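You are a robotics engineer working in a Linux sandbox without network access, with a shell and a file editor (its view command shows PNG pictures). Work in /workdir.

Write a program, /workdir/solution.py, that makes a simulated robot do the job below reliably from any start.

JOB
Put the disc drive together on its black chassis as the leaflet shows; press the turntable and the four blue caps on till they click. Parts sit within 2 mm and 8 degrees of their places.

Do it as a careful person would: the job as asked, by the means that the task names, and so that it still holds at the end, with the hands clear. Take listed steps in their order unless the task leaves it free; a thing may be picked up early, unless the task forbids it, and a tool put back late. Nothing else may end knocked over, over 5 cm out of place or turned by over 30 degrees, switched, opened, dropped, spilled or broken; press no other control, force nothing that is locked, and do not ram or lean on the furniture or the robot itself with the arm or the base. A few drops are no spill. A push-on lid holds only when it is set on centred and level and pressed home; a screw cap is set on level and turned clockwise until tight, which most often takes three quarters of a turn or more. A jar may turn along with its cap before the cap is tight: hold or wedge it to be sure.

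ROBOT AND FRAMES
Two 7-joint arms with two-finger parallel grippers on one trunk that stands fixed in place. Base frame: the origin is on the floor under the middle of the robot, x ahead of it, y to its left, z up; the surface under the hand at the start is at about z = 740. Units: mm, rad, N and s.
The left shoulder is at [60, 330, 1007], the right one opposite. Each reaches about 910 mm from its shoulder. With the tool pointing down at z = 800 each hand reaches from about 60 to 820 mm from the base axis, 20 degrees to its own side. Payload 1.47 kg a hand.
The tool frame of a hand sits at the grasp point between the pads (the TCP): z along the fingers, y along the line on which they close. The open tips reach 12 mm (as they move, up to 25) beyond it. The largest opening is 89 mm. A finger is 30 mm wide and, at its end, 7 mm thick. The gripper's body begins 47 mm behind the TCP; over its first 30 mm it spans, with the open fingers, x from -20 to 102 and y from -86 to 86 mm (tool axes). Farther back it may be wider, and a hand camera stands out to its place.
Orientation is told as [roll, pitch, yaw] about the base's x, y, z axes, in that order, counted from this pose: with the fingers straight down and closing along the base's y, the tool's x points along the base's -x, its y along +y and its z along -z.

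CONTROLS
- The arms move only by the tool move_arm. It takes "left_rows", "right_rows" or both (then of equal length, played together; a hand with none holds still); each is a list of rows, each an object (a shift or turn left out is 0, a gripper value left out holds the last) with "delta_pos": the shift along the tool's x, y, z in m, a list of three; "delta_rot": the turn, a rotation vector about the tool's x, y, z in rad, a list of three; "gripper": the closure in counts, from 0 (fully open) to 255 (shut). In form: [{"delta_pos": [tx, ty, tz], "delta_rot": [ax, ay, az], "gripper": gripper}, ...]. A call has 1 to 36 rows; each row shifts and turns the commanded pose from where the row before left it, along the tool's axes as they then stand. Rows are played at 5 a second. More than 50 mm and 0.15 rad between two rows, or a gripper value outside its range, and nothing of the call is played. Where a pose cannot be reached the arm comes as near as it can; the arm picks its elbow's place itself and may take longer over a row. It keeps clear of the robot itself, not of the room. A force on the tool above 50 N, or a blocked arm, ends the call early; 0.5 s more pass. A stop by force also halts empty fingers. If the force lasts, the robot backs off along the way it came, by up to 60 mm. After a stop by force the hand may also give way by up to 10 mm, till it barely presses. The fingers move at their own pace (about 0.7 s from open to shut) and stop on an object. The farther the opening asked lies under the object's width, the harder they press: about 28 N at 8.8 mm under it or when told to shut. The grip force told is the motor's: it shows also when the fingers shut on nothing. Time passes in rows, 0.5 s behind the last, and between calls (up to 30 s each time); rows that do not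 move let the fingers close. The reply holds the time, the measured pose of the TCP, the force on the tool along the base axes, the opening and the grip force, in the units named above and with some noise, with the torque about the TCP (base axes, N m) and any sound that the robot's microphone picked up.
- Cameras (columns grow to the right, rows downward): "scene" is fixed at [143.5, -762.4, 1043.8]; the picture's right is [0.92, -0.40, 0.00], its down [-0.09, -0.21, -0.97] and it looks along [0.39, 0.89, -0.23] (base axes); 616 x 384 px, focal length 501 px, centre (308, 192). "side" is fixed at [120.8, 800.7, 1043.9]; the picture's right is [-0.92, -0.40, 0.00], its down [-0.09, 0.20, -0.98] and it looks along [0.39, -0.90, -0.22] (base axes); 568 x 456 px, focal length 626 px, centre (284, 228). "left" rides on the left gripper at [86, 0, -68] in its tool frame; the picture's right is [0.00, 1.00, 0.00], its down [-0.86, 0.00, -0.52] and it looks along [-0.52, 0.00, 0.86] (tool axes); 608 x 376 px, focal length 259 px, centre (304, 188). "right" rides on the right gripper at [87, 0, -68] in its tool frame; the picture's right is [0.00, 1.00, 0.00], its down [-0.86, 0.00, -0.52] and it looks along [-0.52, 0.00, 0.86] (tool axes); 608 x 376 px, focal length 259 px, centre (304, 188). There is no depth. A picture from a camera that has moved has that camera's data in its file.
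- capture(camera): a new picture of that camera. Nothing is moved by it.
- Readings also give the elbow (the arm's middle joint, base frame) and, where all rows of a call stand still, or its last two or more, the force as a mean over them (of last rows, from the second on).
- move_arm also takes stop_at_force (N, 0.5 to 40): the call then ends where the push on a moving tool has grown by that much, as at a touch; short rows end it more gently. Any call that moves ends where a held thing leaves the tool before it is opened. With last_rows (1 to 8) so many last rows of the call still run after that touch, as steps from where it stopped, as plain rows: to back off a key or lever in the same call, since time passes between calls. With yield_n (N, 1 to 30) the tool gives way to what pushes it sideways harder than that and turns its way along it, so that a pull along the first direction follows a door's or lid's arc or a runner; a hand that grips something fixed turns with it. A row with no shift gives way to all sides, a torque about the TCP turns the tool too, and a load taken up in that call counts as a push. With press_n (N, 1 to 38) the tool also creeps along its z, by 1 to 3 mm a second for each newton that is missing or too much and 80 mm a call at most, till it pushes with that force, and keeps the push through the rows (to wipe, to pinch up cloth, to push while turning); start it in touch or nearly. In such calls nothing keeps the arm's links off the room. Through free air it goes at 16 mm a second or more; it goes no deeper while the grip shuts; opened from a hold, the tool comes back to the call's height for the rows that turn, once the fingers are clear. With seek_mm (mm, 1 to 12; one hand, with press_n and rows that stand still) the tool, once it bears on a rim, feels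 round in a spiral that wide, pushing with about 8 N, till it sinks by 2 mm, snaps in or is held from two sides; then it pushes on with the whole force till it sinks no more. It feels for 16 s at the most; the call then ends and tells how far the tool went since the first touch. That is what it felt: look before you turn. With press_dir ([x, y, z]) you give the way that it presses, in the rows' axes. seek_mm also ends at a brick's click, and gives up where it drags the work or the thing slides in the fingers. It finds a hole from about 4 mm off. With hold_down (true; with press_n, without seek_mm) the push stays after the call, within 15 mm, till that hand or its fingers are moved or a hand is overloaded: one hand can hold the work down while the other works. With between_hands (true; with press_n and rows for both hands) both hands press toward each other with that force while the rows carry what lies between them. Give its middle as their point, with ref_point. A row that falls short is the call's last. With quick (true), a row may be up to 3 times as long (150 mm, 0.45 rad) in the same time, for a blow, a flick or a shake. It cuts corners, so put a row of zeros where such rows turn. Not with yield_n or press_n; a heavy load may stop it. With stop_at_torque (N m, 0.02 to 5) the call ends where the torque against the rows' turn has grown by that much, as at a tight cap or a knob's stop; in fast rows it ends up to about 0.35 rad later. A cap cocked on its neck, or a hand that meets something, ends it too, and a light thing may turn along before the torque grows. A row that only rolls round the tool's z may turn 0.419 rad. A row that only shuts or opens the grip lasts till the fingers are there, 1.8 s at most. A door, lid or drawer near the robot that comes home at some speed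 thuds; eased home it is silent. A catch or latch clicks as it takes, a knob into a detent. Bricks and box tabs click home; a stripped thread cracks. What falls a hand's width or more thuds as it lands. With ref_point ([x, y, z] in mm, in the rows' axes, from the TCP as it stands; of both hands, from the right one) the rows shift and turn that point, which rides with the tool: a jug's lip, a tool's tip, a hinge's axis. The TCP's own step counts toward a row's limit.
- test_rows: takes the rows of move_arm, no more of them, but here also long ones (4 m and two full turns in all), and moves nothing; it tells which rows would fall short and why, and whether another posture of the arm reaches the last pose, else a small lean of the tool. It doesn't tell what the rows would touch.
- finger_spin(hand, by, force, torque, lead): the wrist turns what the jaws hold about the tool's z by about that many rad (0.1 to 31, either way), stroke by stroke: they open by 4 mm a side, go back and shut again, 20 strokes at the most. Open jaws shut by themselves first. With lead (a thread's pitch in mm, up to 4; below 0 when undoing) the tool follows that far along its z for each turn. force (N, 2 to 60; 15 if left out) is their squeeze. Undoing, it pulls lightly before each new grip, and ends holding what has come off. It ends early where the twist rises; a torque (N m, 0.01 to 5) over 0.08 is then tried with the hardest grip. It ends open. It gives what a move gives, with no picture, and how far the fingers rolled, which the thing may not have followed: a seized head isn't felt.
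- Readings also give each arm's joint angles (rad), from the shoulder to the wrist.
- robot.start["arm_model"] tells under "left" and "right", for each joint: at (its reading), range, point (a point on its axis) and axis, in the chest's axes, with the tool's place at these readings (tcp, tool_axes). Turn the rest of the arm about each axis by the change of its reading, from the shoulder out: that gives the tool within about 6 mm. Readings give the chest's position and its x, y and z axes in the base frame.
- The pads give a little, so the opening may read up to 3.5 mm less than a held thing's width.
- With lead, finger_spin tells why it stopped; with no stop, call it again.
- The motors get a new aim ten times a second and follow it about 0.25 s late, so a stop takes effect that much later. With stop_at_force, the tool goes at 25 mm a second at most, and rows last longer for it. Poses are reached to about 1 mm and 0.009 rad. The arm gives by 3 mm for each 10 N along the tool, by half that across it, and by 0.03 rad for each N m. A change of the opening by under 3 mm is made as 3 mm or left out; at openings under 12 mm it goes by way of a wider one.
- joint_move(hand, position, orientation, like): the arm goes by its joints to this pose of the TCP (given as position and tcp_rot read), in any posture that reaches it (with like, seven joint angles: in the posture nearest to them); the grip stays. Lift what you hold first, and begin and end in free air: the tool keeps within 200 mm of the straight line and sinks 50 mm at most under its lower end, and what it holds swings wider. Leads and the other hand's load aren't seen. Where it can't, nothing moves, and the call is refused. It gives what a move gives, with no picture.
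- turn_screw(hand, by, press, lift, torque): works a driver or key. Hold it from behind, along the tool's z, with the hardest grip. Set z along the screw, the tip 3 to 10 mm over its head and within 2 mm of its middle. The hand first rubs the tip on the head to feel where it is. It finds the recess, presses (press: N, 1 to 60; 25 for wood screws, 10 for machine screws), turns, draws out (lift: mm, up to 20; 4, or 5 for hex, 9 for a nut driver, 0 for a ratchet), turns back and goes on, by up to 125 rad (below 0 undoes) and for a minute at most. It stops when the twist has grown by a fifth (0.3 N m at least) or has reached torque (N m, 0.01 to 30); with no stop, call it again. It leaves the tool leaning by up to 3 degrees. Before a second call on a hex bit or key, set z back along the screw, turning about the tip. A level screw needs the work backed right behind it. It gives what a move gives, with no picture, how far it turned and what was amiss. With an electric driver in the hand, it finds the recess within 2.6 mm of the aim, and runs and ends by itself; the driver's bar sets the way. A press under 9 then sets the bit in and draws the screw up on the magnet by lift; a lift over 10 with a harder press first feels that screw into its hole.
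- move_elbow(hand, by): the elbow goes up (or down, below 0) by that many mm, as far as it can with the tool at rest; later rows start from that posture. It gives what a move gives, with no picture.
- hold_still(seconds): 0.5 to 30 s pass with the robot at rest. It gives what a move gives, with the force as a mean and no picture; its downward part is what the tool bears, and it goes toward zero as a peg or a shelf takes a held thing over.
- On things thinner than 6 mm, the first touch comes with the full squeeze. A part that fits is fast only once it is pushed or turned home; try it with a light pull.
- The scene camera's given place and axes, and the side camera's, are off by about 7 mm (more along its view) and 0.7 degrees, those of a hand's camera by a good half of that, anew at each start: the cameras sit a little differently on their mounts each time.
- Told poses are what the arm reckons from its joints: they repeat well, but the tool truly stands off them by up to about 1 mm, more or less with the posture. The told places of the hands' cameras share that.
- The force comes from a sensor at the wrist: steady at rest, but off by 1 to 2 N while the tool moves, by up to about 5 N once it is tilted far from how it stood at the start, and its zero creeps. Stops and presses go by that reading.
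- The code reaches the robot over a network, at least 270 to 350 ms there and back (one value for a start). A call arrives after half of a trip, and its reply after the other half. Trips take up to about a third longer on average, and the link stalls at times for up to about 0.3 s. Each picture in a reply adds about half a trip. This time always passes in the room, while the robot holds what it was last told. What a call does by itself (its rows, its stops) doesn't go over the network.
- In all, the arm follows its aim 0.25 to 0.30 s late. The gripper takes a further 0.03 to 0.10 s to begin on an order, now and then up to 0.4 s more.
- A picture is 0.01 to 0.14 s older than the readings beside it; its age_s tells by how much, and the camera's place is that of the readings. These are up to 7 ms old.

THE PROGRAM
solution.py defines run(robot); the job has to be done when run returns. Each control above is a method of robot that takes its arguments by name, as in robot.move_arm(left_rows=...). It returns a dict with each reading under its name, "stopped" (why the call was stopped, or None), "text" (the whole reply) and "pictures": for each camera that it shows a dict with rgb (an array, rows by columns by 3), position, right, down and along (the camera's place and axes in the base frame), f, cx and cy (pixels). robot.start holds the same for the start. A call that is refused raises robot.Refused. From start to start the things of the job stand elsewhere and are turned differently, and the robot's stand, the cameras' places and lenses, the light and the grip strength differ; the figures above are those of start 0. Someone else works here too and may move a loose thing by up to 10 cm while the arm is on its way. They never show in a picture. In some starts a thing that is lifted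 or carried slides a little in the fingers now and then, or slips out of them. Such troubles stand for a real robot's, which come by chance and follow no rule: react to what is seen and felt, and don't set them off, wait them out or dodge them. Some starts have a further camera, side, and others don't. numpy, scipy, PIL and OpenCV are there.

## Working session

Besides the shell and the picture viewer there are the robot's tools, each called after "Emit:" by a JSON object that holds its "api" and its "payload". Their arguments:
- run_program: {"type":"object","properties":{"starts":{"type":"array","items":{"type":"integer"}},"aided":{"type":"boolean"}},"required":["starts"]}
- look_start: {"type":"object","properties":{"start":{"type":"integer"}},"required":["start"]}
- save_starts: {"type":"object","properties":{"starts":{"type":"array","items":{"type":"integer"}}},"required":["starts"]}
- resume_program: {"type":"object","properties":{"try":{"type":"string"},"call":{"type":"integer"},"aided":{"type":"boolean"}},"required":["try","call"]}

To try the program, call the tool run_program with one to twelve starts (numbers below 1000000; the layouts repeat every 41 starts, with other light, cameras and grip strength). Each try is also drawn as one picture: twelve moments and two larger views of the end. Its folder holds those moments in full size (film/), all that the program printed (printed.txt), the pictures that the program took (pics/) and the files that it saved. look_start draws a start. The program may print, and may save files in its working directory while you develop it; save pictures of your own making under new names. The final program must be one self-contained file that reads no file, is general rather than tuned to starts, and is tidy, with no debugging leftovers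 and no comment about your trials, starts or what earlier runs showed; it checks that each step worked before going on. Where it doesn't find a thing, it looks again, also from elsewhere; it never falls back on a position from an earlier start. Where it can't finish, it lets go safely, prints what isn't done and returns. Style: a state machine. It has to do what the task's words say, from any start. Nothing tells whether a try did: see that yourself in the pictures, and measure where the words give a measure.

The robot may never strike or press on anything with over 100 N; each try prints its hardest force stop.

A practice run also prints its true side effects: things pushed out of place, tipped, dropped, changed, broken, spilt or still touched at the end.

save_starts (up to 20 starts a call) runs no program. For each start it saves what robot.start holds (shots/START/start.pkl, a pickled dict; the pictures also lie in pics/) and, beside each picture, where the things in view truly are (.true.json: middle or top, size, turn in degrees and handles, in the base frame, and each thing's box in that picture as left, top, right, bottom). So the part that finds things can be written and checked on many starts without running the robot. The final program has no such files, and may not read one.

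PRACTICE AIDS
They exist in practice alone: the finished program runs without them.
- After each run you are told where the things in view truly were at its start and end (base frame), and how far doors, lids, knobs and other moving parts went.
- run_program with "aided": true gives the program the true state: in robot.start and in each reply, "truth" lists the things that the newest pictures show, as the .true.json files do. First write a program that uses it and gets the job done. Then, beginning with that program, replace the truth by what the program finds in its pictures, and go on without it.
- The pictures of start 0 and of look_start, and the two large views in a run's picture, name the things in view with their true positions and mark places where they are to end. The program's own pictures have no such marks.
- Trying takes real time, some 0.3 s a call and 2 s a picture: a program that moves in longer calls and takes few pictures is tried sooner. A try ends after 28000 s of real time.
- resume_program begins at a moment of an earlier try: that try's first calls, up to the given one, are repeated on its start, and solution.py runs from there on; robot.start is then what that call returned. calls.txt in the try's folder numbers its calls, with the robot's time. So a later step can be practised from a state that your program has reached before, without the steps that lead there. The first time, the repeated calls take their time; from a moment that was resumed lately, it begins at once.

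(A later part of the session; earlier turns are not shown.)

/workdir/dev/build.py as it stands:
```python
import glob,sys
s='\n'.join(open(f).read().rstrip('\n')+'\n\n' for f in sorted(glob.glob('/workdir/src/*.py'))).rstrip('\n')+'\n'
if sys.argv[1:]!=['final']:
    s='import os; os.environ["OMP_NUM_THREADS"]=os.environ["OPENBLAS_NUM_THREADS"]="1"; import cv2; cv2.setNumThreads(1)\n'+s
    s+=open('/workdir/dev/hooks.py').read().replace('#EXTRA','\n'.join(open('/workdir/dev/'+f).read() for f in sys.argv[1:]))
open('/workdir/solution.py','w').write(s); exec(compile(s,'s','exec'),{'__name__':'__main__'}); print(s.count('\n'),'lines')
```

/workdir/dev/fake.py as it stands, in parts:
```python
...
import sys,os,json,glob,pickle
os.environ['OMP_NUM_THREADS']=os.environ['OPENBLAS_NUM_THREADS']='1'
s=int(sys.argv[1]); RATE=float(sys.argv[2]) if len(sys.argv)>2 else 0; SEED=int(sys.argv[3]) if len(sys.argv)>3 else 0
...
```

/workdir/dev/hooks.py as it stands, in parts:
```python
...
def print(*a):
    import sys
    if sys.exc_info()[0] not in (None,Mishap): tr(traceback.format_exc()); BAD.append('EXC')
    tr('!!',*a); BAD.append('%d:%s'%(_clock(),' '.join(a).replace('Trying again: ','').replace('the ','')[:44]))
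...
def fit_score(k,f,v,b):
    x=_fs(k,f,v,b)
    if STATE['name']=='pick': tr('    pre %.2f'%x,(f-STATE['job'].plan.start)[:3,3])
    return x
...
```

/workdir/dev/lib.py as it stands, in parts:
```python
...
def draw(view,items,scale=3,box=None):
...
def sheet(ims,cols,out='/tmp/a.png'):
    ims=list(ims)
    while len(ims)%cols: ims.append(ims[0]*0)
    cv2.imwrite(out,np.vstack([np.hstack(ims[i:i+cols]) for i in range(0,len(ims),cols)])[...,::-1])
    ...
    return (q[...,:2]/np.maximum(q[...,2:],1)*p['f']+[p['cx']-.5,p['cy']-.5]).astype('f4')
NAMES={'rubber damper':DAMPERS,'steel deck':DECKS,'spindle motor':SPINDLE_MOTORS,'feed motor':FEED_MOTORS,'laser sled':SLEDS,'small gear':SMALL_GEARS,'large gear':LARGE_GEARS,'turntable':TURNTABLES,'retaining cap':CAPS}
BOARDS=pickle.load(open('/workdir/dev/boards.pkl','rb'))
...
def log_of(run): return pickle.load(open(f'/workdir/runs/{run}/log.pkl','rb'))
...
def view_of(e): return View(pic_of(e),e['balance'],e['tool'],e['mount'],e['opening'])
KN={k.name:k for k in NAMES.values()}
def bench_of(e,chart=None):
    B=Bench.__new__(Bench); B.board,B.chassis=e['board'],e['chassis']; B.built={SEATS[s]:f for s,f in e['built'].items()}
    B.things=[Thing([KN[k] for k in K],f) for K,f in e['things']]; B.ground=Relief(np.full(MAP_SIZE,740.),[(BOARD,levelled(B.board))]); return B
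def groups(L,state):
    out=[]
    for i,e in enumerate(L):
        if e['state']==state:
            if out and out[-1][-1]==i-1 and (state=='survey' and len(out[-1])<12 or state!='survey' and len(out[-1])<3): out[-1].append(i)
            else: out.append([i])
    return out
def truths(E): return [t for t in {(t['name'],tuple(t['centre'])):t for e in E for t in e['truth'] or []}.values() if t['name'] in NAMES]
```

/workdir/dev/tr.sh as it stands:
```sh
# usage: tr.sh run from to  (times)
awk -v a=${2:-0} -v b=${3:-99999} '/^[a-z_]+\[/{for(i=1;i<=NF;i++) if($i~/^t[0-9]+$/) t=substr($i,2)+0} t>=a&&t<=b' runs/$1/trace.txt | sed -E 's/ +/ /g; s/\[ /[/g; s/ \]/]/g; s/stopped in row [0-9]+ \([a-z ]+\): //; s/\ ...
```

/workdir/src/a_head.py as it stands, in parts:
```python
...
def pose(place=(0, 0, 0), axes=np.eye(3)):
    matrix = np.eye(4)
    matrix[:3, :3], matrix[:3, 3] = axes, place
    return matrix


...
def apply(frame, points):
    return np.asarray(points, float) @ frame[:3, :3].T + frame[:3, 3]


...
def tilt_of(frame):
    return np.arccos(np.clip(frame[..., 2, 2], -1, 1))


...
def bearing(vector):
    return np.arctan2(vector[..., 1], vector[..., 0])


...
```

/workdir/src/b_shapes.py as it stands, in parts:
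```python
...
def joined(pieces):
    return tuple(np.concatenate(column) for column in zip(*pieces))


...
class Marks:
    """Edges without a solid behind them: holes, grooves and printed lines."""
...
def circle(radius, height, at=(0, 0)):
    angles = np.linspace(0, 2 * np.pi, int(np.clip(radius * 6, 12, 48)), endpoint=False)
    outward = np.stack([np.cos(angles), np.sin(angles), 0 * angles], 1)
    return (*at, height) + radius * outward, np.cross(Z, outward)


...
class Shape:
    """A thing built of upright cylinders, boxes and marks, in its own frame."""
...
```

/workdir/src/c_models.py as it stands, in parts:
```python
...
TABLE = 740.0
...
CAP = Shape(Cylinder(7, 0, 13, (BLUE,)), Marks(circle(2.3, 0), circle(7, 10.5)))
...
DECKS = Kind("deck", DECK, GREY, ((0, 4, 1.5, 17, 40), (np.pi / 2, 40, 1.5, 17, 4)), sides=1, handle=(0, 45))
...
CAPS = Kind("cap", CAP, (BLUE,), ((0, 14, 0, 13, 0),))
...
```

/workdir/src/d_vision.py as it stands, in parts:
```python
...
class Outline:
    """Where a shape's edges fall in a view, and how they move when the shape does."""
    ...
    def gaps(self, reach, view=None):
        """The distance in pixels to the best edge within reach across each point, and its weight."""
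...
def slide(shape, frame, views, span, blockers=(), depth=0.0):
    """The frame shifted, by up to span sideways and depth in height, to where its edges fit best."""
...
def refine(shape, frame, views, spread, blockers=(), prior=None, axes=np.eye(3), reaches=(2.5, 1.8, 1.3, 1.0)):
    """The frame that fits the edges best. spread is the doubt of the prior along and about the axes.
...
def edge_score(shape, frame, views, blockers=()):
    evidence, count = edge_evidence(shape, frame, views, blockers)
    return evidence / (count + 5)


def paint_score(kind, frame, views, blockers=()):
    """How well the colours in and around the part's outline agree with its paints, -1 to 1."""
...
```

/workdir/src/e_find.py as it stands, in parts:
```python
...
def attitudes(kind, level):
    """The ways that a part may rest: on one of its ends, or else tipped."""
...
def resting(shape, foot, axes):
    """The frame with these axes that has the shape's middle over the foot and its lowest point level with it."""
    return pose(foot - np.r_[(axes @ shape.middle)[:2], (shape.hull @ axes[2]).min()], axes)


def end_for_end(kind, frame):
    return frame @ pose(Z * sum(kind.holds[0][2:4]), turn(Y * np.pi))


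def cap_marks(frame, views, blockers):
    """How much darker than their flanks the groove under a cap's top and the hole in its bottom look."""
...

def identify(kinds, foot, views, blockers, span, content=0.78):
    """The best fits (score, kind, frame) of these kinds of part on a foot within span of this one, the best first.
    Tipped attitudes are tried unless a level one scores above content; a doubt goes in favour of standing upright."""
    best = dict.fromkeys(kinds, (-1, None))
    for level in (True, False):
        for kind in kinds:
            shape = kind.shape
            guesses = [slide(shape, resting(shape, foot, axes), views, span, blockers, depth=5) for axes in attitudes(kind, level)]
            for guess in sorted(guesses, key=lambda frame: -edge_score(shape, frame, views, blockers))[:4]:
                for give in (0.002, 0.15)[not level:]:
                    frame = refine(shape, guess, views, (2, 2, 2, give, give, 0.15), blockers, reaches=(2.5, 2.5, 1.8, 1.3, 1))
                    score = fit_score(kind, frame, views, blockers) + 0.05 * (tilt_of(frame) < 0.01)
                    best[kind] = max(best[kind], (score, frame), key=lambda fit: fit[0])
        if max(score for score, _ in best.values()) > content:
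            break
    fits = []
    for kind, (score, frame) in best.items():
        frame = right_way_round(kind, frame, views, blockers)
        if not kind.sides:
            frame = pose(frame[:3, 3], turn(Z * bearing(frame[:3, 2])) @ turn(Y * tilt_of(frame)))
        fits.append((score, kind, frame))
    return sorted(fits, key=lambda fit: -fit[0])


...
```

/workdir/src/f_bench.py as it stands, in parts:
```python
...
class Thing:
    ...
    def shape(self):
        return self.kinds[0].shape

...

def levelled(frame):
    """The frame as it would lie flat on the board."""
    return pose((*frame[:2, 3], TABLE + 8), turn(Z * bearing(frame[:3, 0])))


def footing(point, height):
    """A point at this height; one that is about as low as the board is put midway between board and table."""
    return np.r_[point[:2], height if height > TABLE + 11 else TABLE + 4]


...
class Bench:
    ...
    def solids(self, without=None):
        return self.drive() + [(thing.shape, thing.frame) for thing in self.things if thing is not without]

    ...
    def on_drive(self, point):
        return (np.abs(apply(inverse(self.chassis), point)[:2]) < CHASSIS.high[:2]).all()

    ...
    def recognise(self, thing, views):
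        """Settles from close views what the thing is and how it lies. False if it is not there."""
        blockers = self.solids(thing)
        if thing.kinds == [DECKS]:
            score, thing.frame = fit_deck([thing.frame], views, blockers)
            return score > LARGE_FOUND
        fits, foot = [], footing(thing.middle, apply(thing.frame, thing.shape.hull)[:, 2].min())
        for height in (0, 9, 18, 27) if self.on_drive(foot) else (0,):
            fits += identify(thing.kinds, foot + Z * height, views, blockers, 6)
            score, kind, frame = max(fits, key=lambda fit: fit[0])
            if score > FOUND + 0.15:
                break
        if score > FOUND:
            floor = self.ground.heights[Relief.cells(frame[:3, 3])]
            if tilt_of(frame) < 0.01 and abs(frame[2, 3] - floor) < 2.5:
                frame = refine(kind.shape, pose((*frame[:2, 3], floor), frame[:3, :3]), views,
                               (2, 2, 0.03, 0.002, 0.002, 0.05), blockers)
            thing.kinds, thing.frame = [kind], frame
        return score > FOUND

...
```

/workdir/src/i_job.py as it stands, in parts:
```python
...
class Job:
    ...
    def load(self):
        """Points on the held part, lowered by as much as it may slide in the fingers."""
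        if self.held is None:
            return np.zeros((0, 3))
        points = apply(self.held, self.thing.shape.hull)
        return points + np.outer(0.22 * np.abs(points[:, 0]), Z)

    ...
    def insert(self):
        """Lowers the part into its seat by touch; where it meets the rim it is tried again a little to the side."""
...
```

```bash
cd /workdir; W=170 bash dev/tr.sh 014_start167 700 800; cat > dev/c1.py <<'E'
from lib import *
L=log_of('014_start167')
E=L[122:125]; V=[view_of(e) for e in E]; B=bench_of(E[0])
th=min(B.things,key=lambda t:np.linalg.norm(t.middle-apply(E[0]['thing'][1],CAP.middle)))
print(th.middle,tilt_of(th.frame),[t for t in truths(E) if t['name']=='retaining cap'])
bl=B.solids(th)
foot=footing(th.middle, apply(th.frame, th.shape.hull)[:, 2].min())
for level in (True,False):
    G=[slide(CAP,resting(CAP,foot,a),V,6,bl,depth=5) for a in attitudes(CAPS,level)]
    for g in sorted(G,key=lambda f:-edge_score(CAP,f,V,bl))[:6]:
        for give in (0.002,0.15)[not level:]:
            f=refine(CAP,g,V,(2,2,2,give,give,0.15),bl,reaches=(2.5,2.5,1.8,1.3,1))
            print(level,give,apply(f,CAP.middle),'tilt %.0f az %.0f'%(np.degrees(tilt_of(f)),np.degrees(bearing(f[:3,2]))),'e%.2f p%.2f s%.2f m%.2f'%(edge_score(CAP,f,V,bl),paint_score(CAPS,f,V,bl),fit_score(CAPS,f,V,bl),cap_marks(f,V,bl)))
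s,k,f=identify([CAPS],foot,V,bl,6)[0]
sheet([draw(v,[(CAP,f)],8,(400,400)) for v in V]+[draw(v,[(CAP,f)],8,(400,400))*0+cv2.resize(draw(v,[(Shape(Marks(circle(.1,6))),f)],8,(400,400)),(400,400)) for v in V],3)
E
cd dev; rm -f /tmp/a.png; python c1.py
```

```text
examine[cap] t722 #122
 rec cap True [371.4 -100.4 746.5] tilt 0 e0.48 p0.64 TRUE cap d[-0.4 0.4 0.5] tilt 87
 plan right SEAT cost 0.8 w14 lean -0 world lean -0 at [7 0 28.4]
pick[cap] t732 #125
 pre 0.62 [-0.6 -0.1 -0]
insert[cap] t745 #127
 like 0.83
 down left [0.6 0.2 12.2] stop
 like 0.86
 down left [-0.2 0.1 11.9] stop
 like 0.87
 down left [0.2 0.3 11.4] stop
 like 0.88
 down left [0.1 0 11.5] stop
 like 0.89
 down left [-0.2 -0.3 11.9] stop
 like 0.88
 down left [0.2 0.7 11.7] stop
 like 0.79
 down left [0.1 0.1 11.4] stop
!! Trying again: the cap does not go in.
[ 370.96 -101.27  747.32] 1.5145131212525123 [{'name': 'retaining cap', 'centre': [450.0, -211.0, 754.0], 'size': [14.0, 14.0, 13.0], 'yaw': -105.0, 'tilt': 0, 'foot_top_z': [748.0, 761.0]}, {'name': 'retaining cap', 'centre': [685.0, -111.0, 754.0], 'size': [14.0, 14.0, 13.0], 'yaw': 92.0, 'tilt': 0, 'foot_top_z': [748.0, 761.0]}, {'name': 'retaining cap', 'centre': [491.0, -212.0, 754.0], 'size': [14.0, 14.0, 13.0], 'yaw': -104.0, 'tilt': 0, 'foot_top_z': [748.0, 761.0]}, {'name': 'retaining cap', 'centre': [371.0, -100.0, 747.0], 'size': [14.0, 14.0, 13.0], 'yaw': -84.0, 'tilt': 87, 'foot_top_z': [737.0, 756.0]}]
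True 0.002 [ 371.28 -100.35  747.  ] tilt 0 az 105 e0.49 p0.65 s0.65 m-0.09
True 0.15 [ 371.47 -100.25  747.15] tilt 4 az 132 e0.49 p0.65 s0.65 m-0.08
True 0.002 [ 371.45 -100.41  746.87] tilt 180 az 9 e0.46 p0.63 s0.61 m-0.16
True 0.15 [ 371.52 -100.33  747.06] tilt 177 az -42 e0.46 p0.66 s0.62 m-0.15
False 0.15 [ 371.38 -100.14  747.09] tilt 90 az -167 e0.48 p0.76 s0.66 m0.31
False 0.15 [ 371.31 -100.17  746.96] tilt 90 az 13 e0.46 p0.76 s0.64 m-0.02
False 0.15 [371.72 -99.89 745.65] tilt 93 az 103 e0.43 p0.52 s0.54 m0.01
False 0.15 [ 370.94 -100.13  744.38] tilt 87 az -77 e0.43 p0.53 s0.55 m-0.07
False 0.15 [ 369.78 -100.46  746.18] tilt 18 az 12 e0.42 p0.58 s0.54 m-0.04
False 0.15 [ 371.21 -100.14  747.17] tilt 9 az 63 e0.47 p0.62 s0.61 m-0.08
```

View /tmp/a.png

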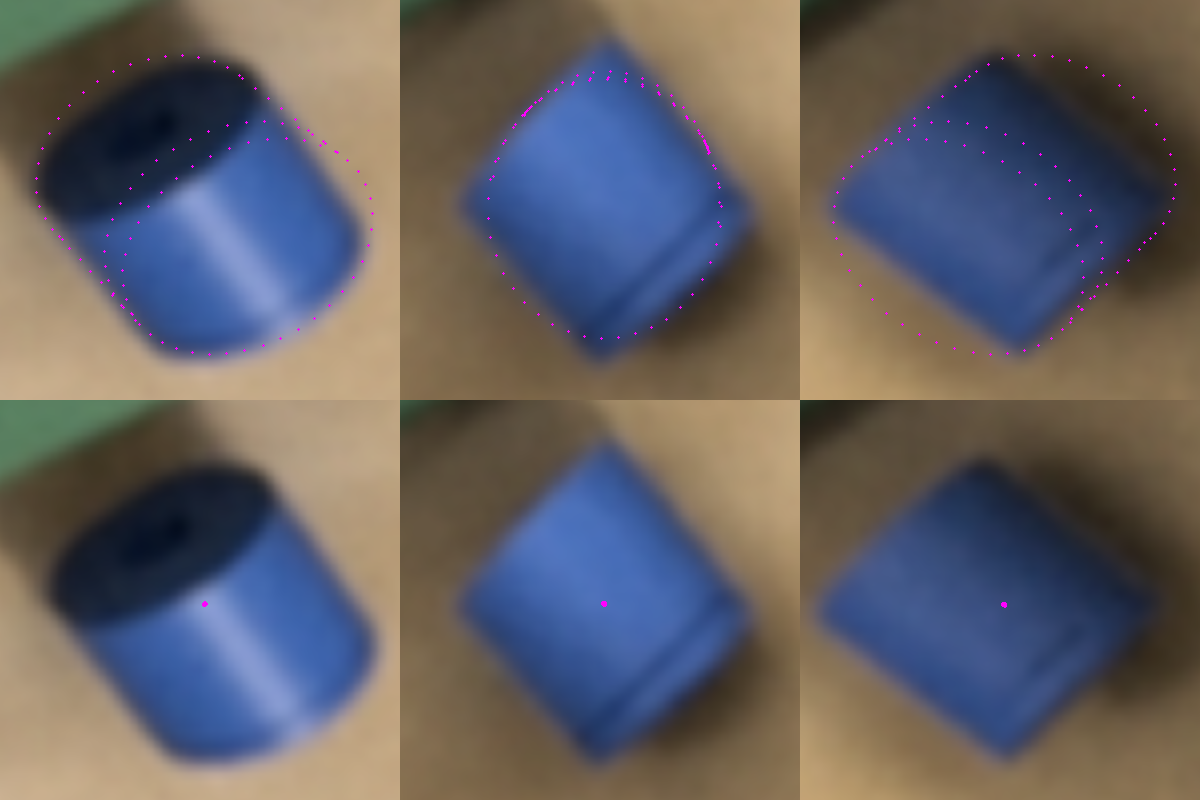

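```bash
cd /workdir/dev; cat > c2.py <<'E'
import os; os.environ["OMP_NUM_THREADS"]=os.environ["OPENBLAS_NUM_THREADS"]="1"
from lib import *
cv2.setNumThreads(1)
from multiprocessing import Pool
def sharp(shape,f,V,bl):
    g,w=joined([Outline(v,shape,f,bl).gaps(2.5) for v in V])
    return g,w
def work(run):
    L=log_of(run); out=[]
    for G in groups(L,'examine'):
        E=[L[i] for i in G]; e=E[0]
        if len(E)<3 or not e['thing'] or e['thing'][0]==['deck']: continue
        B=bench_of(e); k0=KN[e['thing'][0][0]]; mid=apply(e['thing'][1],k0.shape.middle)
        if B.on_drive(mid) or not truths(E): continue
        t=min(truths(E),key=lambda t:np.linalg.norm(t['centre']-mid))
        if np.linalg.norm(t['centre']-mid)>9: continue
        k=NAMES[t['name']]
        if k is DECKS: continue
        th=min(B.things,key=lambda t:np.linalg.norm(t.middle-mid)); bl=B.solids(th); V=[view_of(x) for x in E]
        foot=footing(th.middle, apply(th.frame, th.shape.hull)[:, 2].min()); C=[]
        for level in (True,False):
            Gs=[slide(k.shape,resting(k.shape,foot,a),V,6,bl,depth=5) for a in attitudes(k,level)]
            for g in sorted(Gs,key=lambda f:-edge_score(k.shape,f,V,bl))[:4]:
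                for give in (0.002,0.15)[not level:]:
                    f=refine(k.shape,g,V,(2,2,2,give,give,0.15),bl,reaches=(2.5,2.5,1.8,1.3,1))
                    C.append(dict(level=level,give=give,f=f,tilt=np.degrees(tilt_of(f)),e=edge_score(k.shape,f,V,bl),p=paint_score(k,f,V,bl),gw=sharp(k.shape,f,V,bl),m=cap_marks(f,V,bl) if k is CAPS else 0))
        out.append(dict(run=run,G=G,kind=k.name,t=t,C=C))
    return out
if __name__=='__main__':
    runs=sorted(os.path.basename(r) for r in glob.glob('/workdir/runs/01[124]_*'))
    with Pool(2) as P: R=sum(P.map(work,runs,1),[])
    pickle.dump(R,open('/tmp/cands.pkl','wb')); print(len(R))
E
time python c2.py
```

```text
501
real	9m8.939s
user	17m41.701s
sys	0m4.063s
```

```bash
cd /workdir/dev; cat > c3.py <<'E'
from lib import *
R=pickle.load(open('/tmp/cands.pkl','rb'))
def sh(c,s): g,w=c['gw']; return (w*np.exp(-(g/s)**2)).sum()/(len(g)+5)
F={'now':lambda c:c['e']*(1+.5*c['p'])+.05*(c['tilt']<.57),
 'nobonus':lambda c:c['e']*(1+.5*c['p']),
 'marks':lambda c:c['e']*(1+.5*c['p'])+.05*(c['tilt']<.57)+.3*c['m']}
for s in (.4,.6,.9):
    F['sh%.1f'%s]=lambda c,s=s:sh(c,s)*(1+.5*c['p'])+.05*(c['tilt']<.57)
    F['mix%.1f'%s]=lambda c,s=s:(sh(c,s)+c['e'])/2*(1+.5*c['p'])+.05*(c['tilt']<.57)
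fold=lambda a:min(a,180-a)
for n,f in F.items():
    M=[];S=[];bad=[];lev=0;W=[]
    for r in R:
        tt=fold(r['t']['tilt']); good=[f(c) for c in r['C'] if abs(fold(c['tilt'])-tt)<9]; wrong=[f(c) for c in r['C'] if abs(fold(c['tilt'])-tt)>=15]
        if not good: bad.append('none '+r['run']+r['kind']); continue
        m=max(good)-max(wrong or [0]); M.append(m); S.append(max(good)); W.append(max([f(c) for c in r['C'] if c['level'] and abs(fold(c['tilt'])-tt)>=15] or [0]))
        if m<0.02: bad.append('%s %s t%d %.2f'%(r['run'][4:],r['kind'],tt,m))
        b=max(r['C'],key=f); lev+= (tt<1 and b['tilt']>.57 and b['tilt']<170)
    print(n,'margin',np.percentile(M,[0,1,5,20,50]),'score',np.percentile(S,[0,1,5,50,95]),'wronglevel',np.percentile(W,[95,99,100]),'unlevel',lev,bad[:12])
E
python c3.py
```

```text
now margin [-0.03  0.1   0.2   0.32  0.92] score [0.48 0.56 0.65 0.93 1.04] wronglevel [0.47 0.62 0.73] unlevel 1 ['start167 cap t87 -0.03']
nobonus margin [0.02 0.12 0.19 0.28 0.87] score [0.48 0.56 0.64 0.89 0.99] wronglevel [0.44 0.58 0.68] unlevel 161 ['start167 cap t87 0.02']
marks margin [0.05 0.14 0.21 0.34 0.93] score [0.48 0.56 0.66 0.94 1.07] wronglevel [0.47 0.62 0.73] unlevel 1 []
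sh0.4 margin [-0.01  0.08  0.15  0.28  0.47] score [0.19 0.27 0.33 0.5  0.69] wronglevel [0.2  0.27 0.32] unlevel 51 ['start194 sled t22 -0.01']
mix0.4 margin [0.06 0.1  0.19 0.29 0.68] score [0.38 0.41 0.51 0.71 0.85] wronglevel [0.33 0.44 0.51] unlevel 1 []
sh0.6 margin [0.01 0.12 0.2  0.33 0.6 ] score [0.26 0.37 0.44 0.63 0.82] wronglevel [0.27 0.35 0.41] unlevel 20 ['start194 sled t22 0.01']
mix0.6 margin [0.07 0.11 0.21 0.32 0.75] score [0.42 0.46 0.57 0.77 0.92] wronglevel [0.36 0.49 0.55] unlevel 0 []
sh0.9 margin [0.04 0.17 0.24 0.37 0.73] score [0.35 0.47 0.56 0.76 0.92] wronglevel [0.35 0.45 0.51] unlevel 4 []
mix0.9 margin [0.07 0.11 0.23 0.34 0.82] score [0.47 0.51 0.63 0.84 0.97] wronglevel [0.4  0.53 0.6 ] unlevel 0 []
```

```bash
cd /workdir; cat dev/ed.py; cat > /tmp/e.py <<'E'
import sys; sys.path.insert(0,'/workdir/dev')
def sub(f,a,b):
    s=open(f).read(); assert s.count(a)==1,(f,a,s.count(a)); open(f,'w').write(s.replace(a,b))
sub('src/e_find.py','''def identify(kinds, foot''','''def favour(kind, frame, views, blockers):
    """What settles a doubt between attitudes: most parts stand upright, and a cap shows its groove or its hole."""
    ends = (frame, end_for_end(kind, frame)) if kind is CAPS else ()
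    return 0.05 * (tilt_of(frame) < 0.01) + 0.3 * max((cap_marks(end, views, blockers) for end in ends), default=0)


def identify(kinds, foot''')
sub('src/e_find.py','''above content; a doubt goes in favour of standing upright."""''','''above content."""''')
sub('src/e_find.py','''blockers) + 0.05 * (tilt_of(frame) < 0.01)
''','''blockers) + favour(kind, frame, views, blockers)
''')
sub('src/f_bench.py','''            if tilt_of(frame) < 0.01 and abs(frame[2, 3] - floor) < 2.5:
                frame = refine(kind.shape, pose((*frame[:2, 3], floor), frame[:3, :3]), views,
                               (2, 2, 0.03, 0.002, 0.002, 0.05), blockers)''','''            if tilt_of(frame) < 0.04 and abs(frame[2, 3] - floor) < 2.5:
                frame = refine(kind.shape, levelled(frame, floor), views, (2, 2, 0.03, 0.002, 0.002, 0.05), blockers)''')
sub('src/f_bench.py','''def levelled(frame):
    """The frame as it would lie flat on the board."""
    return pose((*frame[:2, 3], TABLE + 8), turn''','''def levelled(frame, height=TABLE + 8):
    """The frame as it would lie flat on the board, or at another height."""
    return pose((*frame[:2, 3], height), turn''')
E
python /tmp/e.py; cd dev; python c1.py | tail -1; cat > c4.py <<'E'
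from lib import *
L=log_of('014_start167')
E=L[122:125]; V=[view_of(e) for e in E]; B=bench_of(E[0])
th=min(B.things,key=lambda t:np.linalg.norm(t.middle-apply(E[0]['thing'][1],CAP.middle)))
print(B.recognise(th,V),th.middle,np.degrees(tilt_of(th.frame)),th.frame[:3,2])
R=pickle.load(open('/tmp/cands.pkl','rb'))
print(np.percentile([c['m'] for r in R if r['kind']=='cap' for c in r['C']],[0,5,50,95,100]))
E
python c4.py
```

```text
def sub(f,a,b):
    f='/workdir/src/'+f if '/' not in f else f
    s=open(f).read(); assert s.count(a)==1,(f,a,s.count(a)); open(f,'w').write(s.replace(a,b))
def between(f,a,b,new):
    f='/workdir/src/'+f if '/' not in f else f
    s=open(f).read(); assert s.count(a)==1,(f,a,s.count(a)); i=s.index(a); j=s.index(b,i+1) if b else len(s); open(f,'w').write(s[:i]+new+s[j:])
False 0.15 [ 371.21 -100.14  747.17] tilt 9 az 63 e0.47 p0.62 s0.61 m-0.08
True [ 371.38 -100.14  747.09] 90.01229310037967 [-0.98 -0.22 -0.  ]
[-0.28 -0.15  0.02  0.09  2.02]
```

```bash
cd /workdir/dev; cat > c4.py <<'E'
from lib import *
R=pickle.load(open('/tmp/cands.pkl','rb'))
for r in R:
    if r['kind']=='cap':
        for c in r['C']:
            if c['m']>.2: print(r['run'],r['t']['tilt'],'%.0f e%.2f p%.2f m%.2f'%(c['tilt'],c['e'],c['p'],c['m']))
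E
python c4.py | head -50
```

```text
011_start103 87 87 e0.50 p0.75 m0.36
012_start139 87 87 e0.45 p0.71 m0.35
012_start150 180 180 e0.64 p0.85 m1.40
012_start150 180 180 e0.64 p0.85 m1.40
012_start150 180 180 e0.68 p0.87 m1.59
012_start150 180 179 e0.68 p0.86 m1.58
012_start150 180 180 e0.65 p0.84 m1.52
012_start150 180 179 e0.64 p0.84 m1.53
012_start150 180 180 e0.65 p0.81 m1.63
012_start150 180 179 e0.65 p0.82 m1.64
012_start150 180 180 e0.66 p0.81 m1.55
012_start150 180 178 e0.65 p0.82 m1.57
012_start150 180 180 e0.63 p0.87 m1.87
012_start150 180 179 e0.63 p0.85 m1.85
012_start150 180 180 e0.66 p0.84 m1.41
012_start150 180 178 e0.65 p0.88 m1.43
012_start150 180 180 e0.65 p0.82 m1.81
012_start150 180 179 e0.65 p0.79 m1.80
012_start150 180 180 e0.66 p0.87 m1.60
012_start150 180 179 e0.65 p0.85 m1.61
012_start150 180 180 e0.65 p0.83 m1.68
012_start150 180 179 e0.65 p0.86 m1.68
012_start150 180 180 e0.66 p0.82 m1.59
012_start150 180 179 e0.65 p0.80 m1.60
012_start150 180 180 e0.64 p0.86 m2.02
012_start150 180 178 e0.63 p0.84 m2.01
012_start150 180 180 e0.66 p0.87 m1.47
012_start150 180 178 e0.65 p0.87 m1.48
012_start150 180 180 e0.66 p0.85 m1.77
012_start150 180 179 e0.64 p0.84 m1.77
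012_start150 180 180 e0.65 p0.86 m1.63
012_start150 180 179 e0.65 p0.86 m1.64
012_start150 180 180 e0.66 p0.82 m1.60
012_start150 180 179 e0.66 p0.84 m1.59
012_start150 180 180 e0.67 p0.81 m1.45
012_start150 180 178 e0.66 p0.83 m1.47
012_start150 180 180 e0.64 p0.88 m1.84
012_start150 180 179 e0.63 p0.86 m1.84
012_start150 180 180 e0.66 p0.83 m1.35
012_start150 180 179 e0.65 p0.86 m1.35
014_start167 87 90 e0.48 p0.76 m0.31
014_start167 87 87 e0.44 p0.90 m0.26
014_start194 87 87 e0.48 p0.88 m0.36
014_start194 87 87 e0.48 p0.89 m0.36
014_start199 87 87 e0.55 p0.79 m0.50
```

```bash
cd /workdir; python dev/build.py && timeout 500 python dev/fake.py 19 0 1 | tail -3
```

```text
1755 lines
913:The drive is assembled. real 156 cpu 156
19 clock 913 undone []
```

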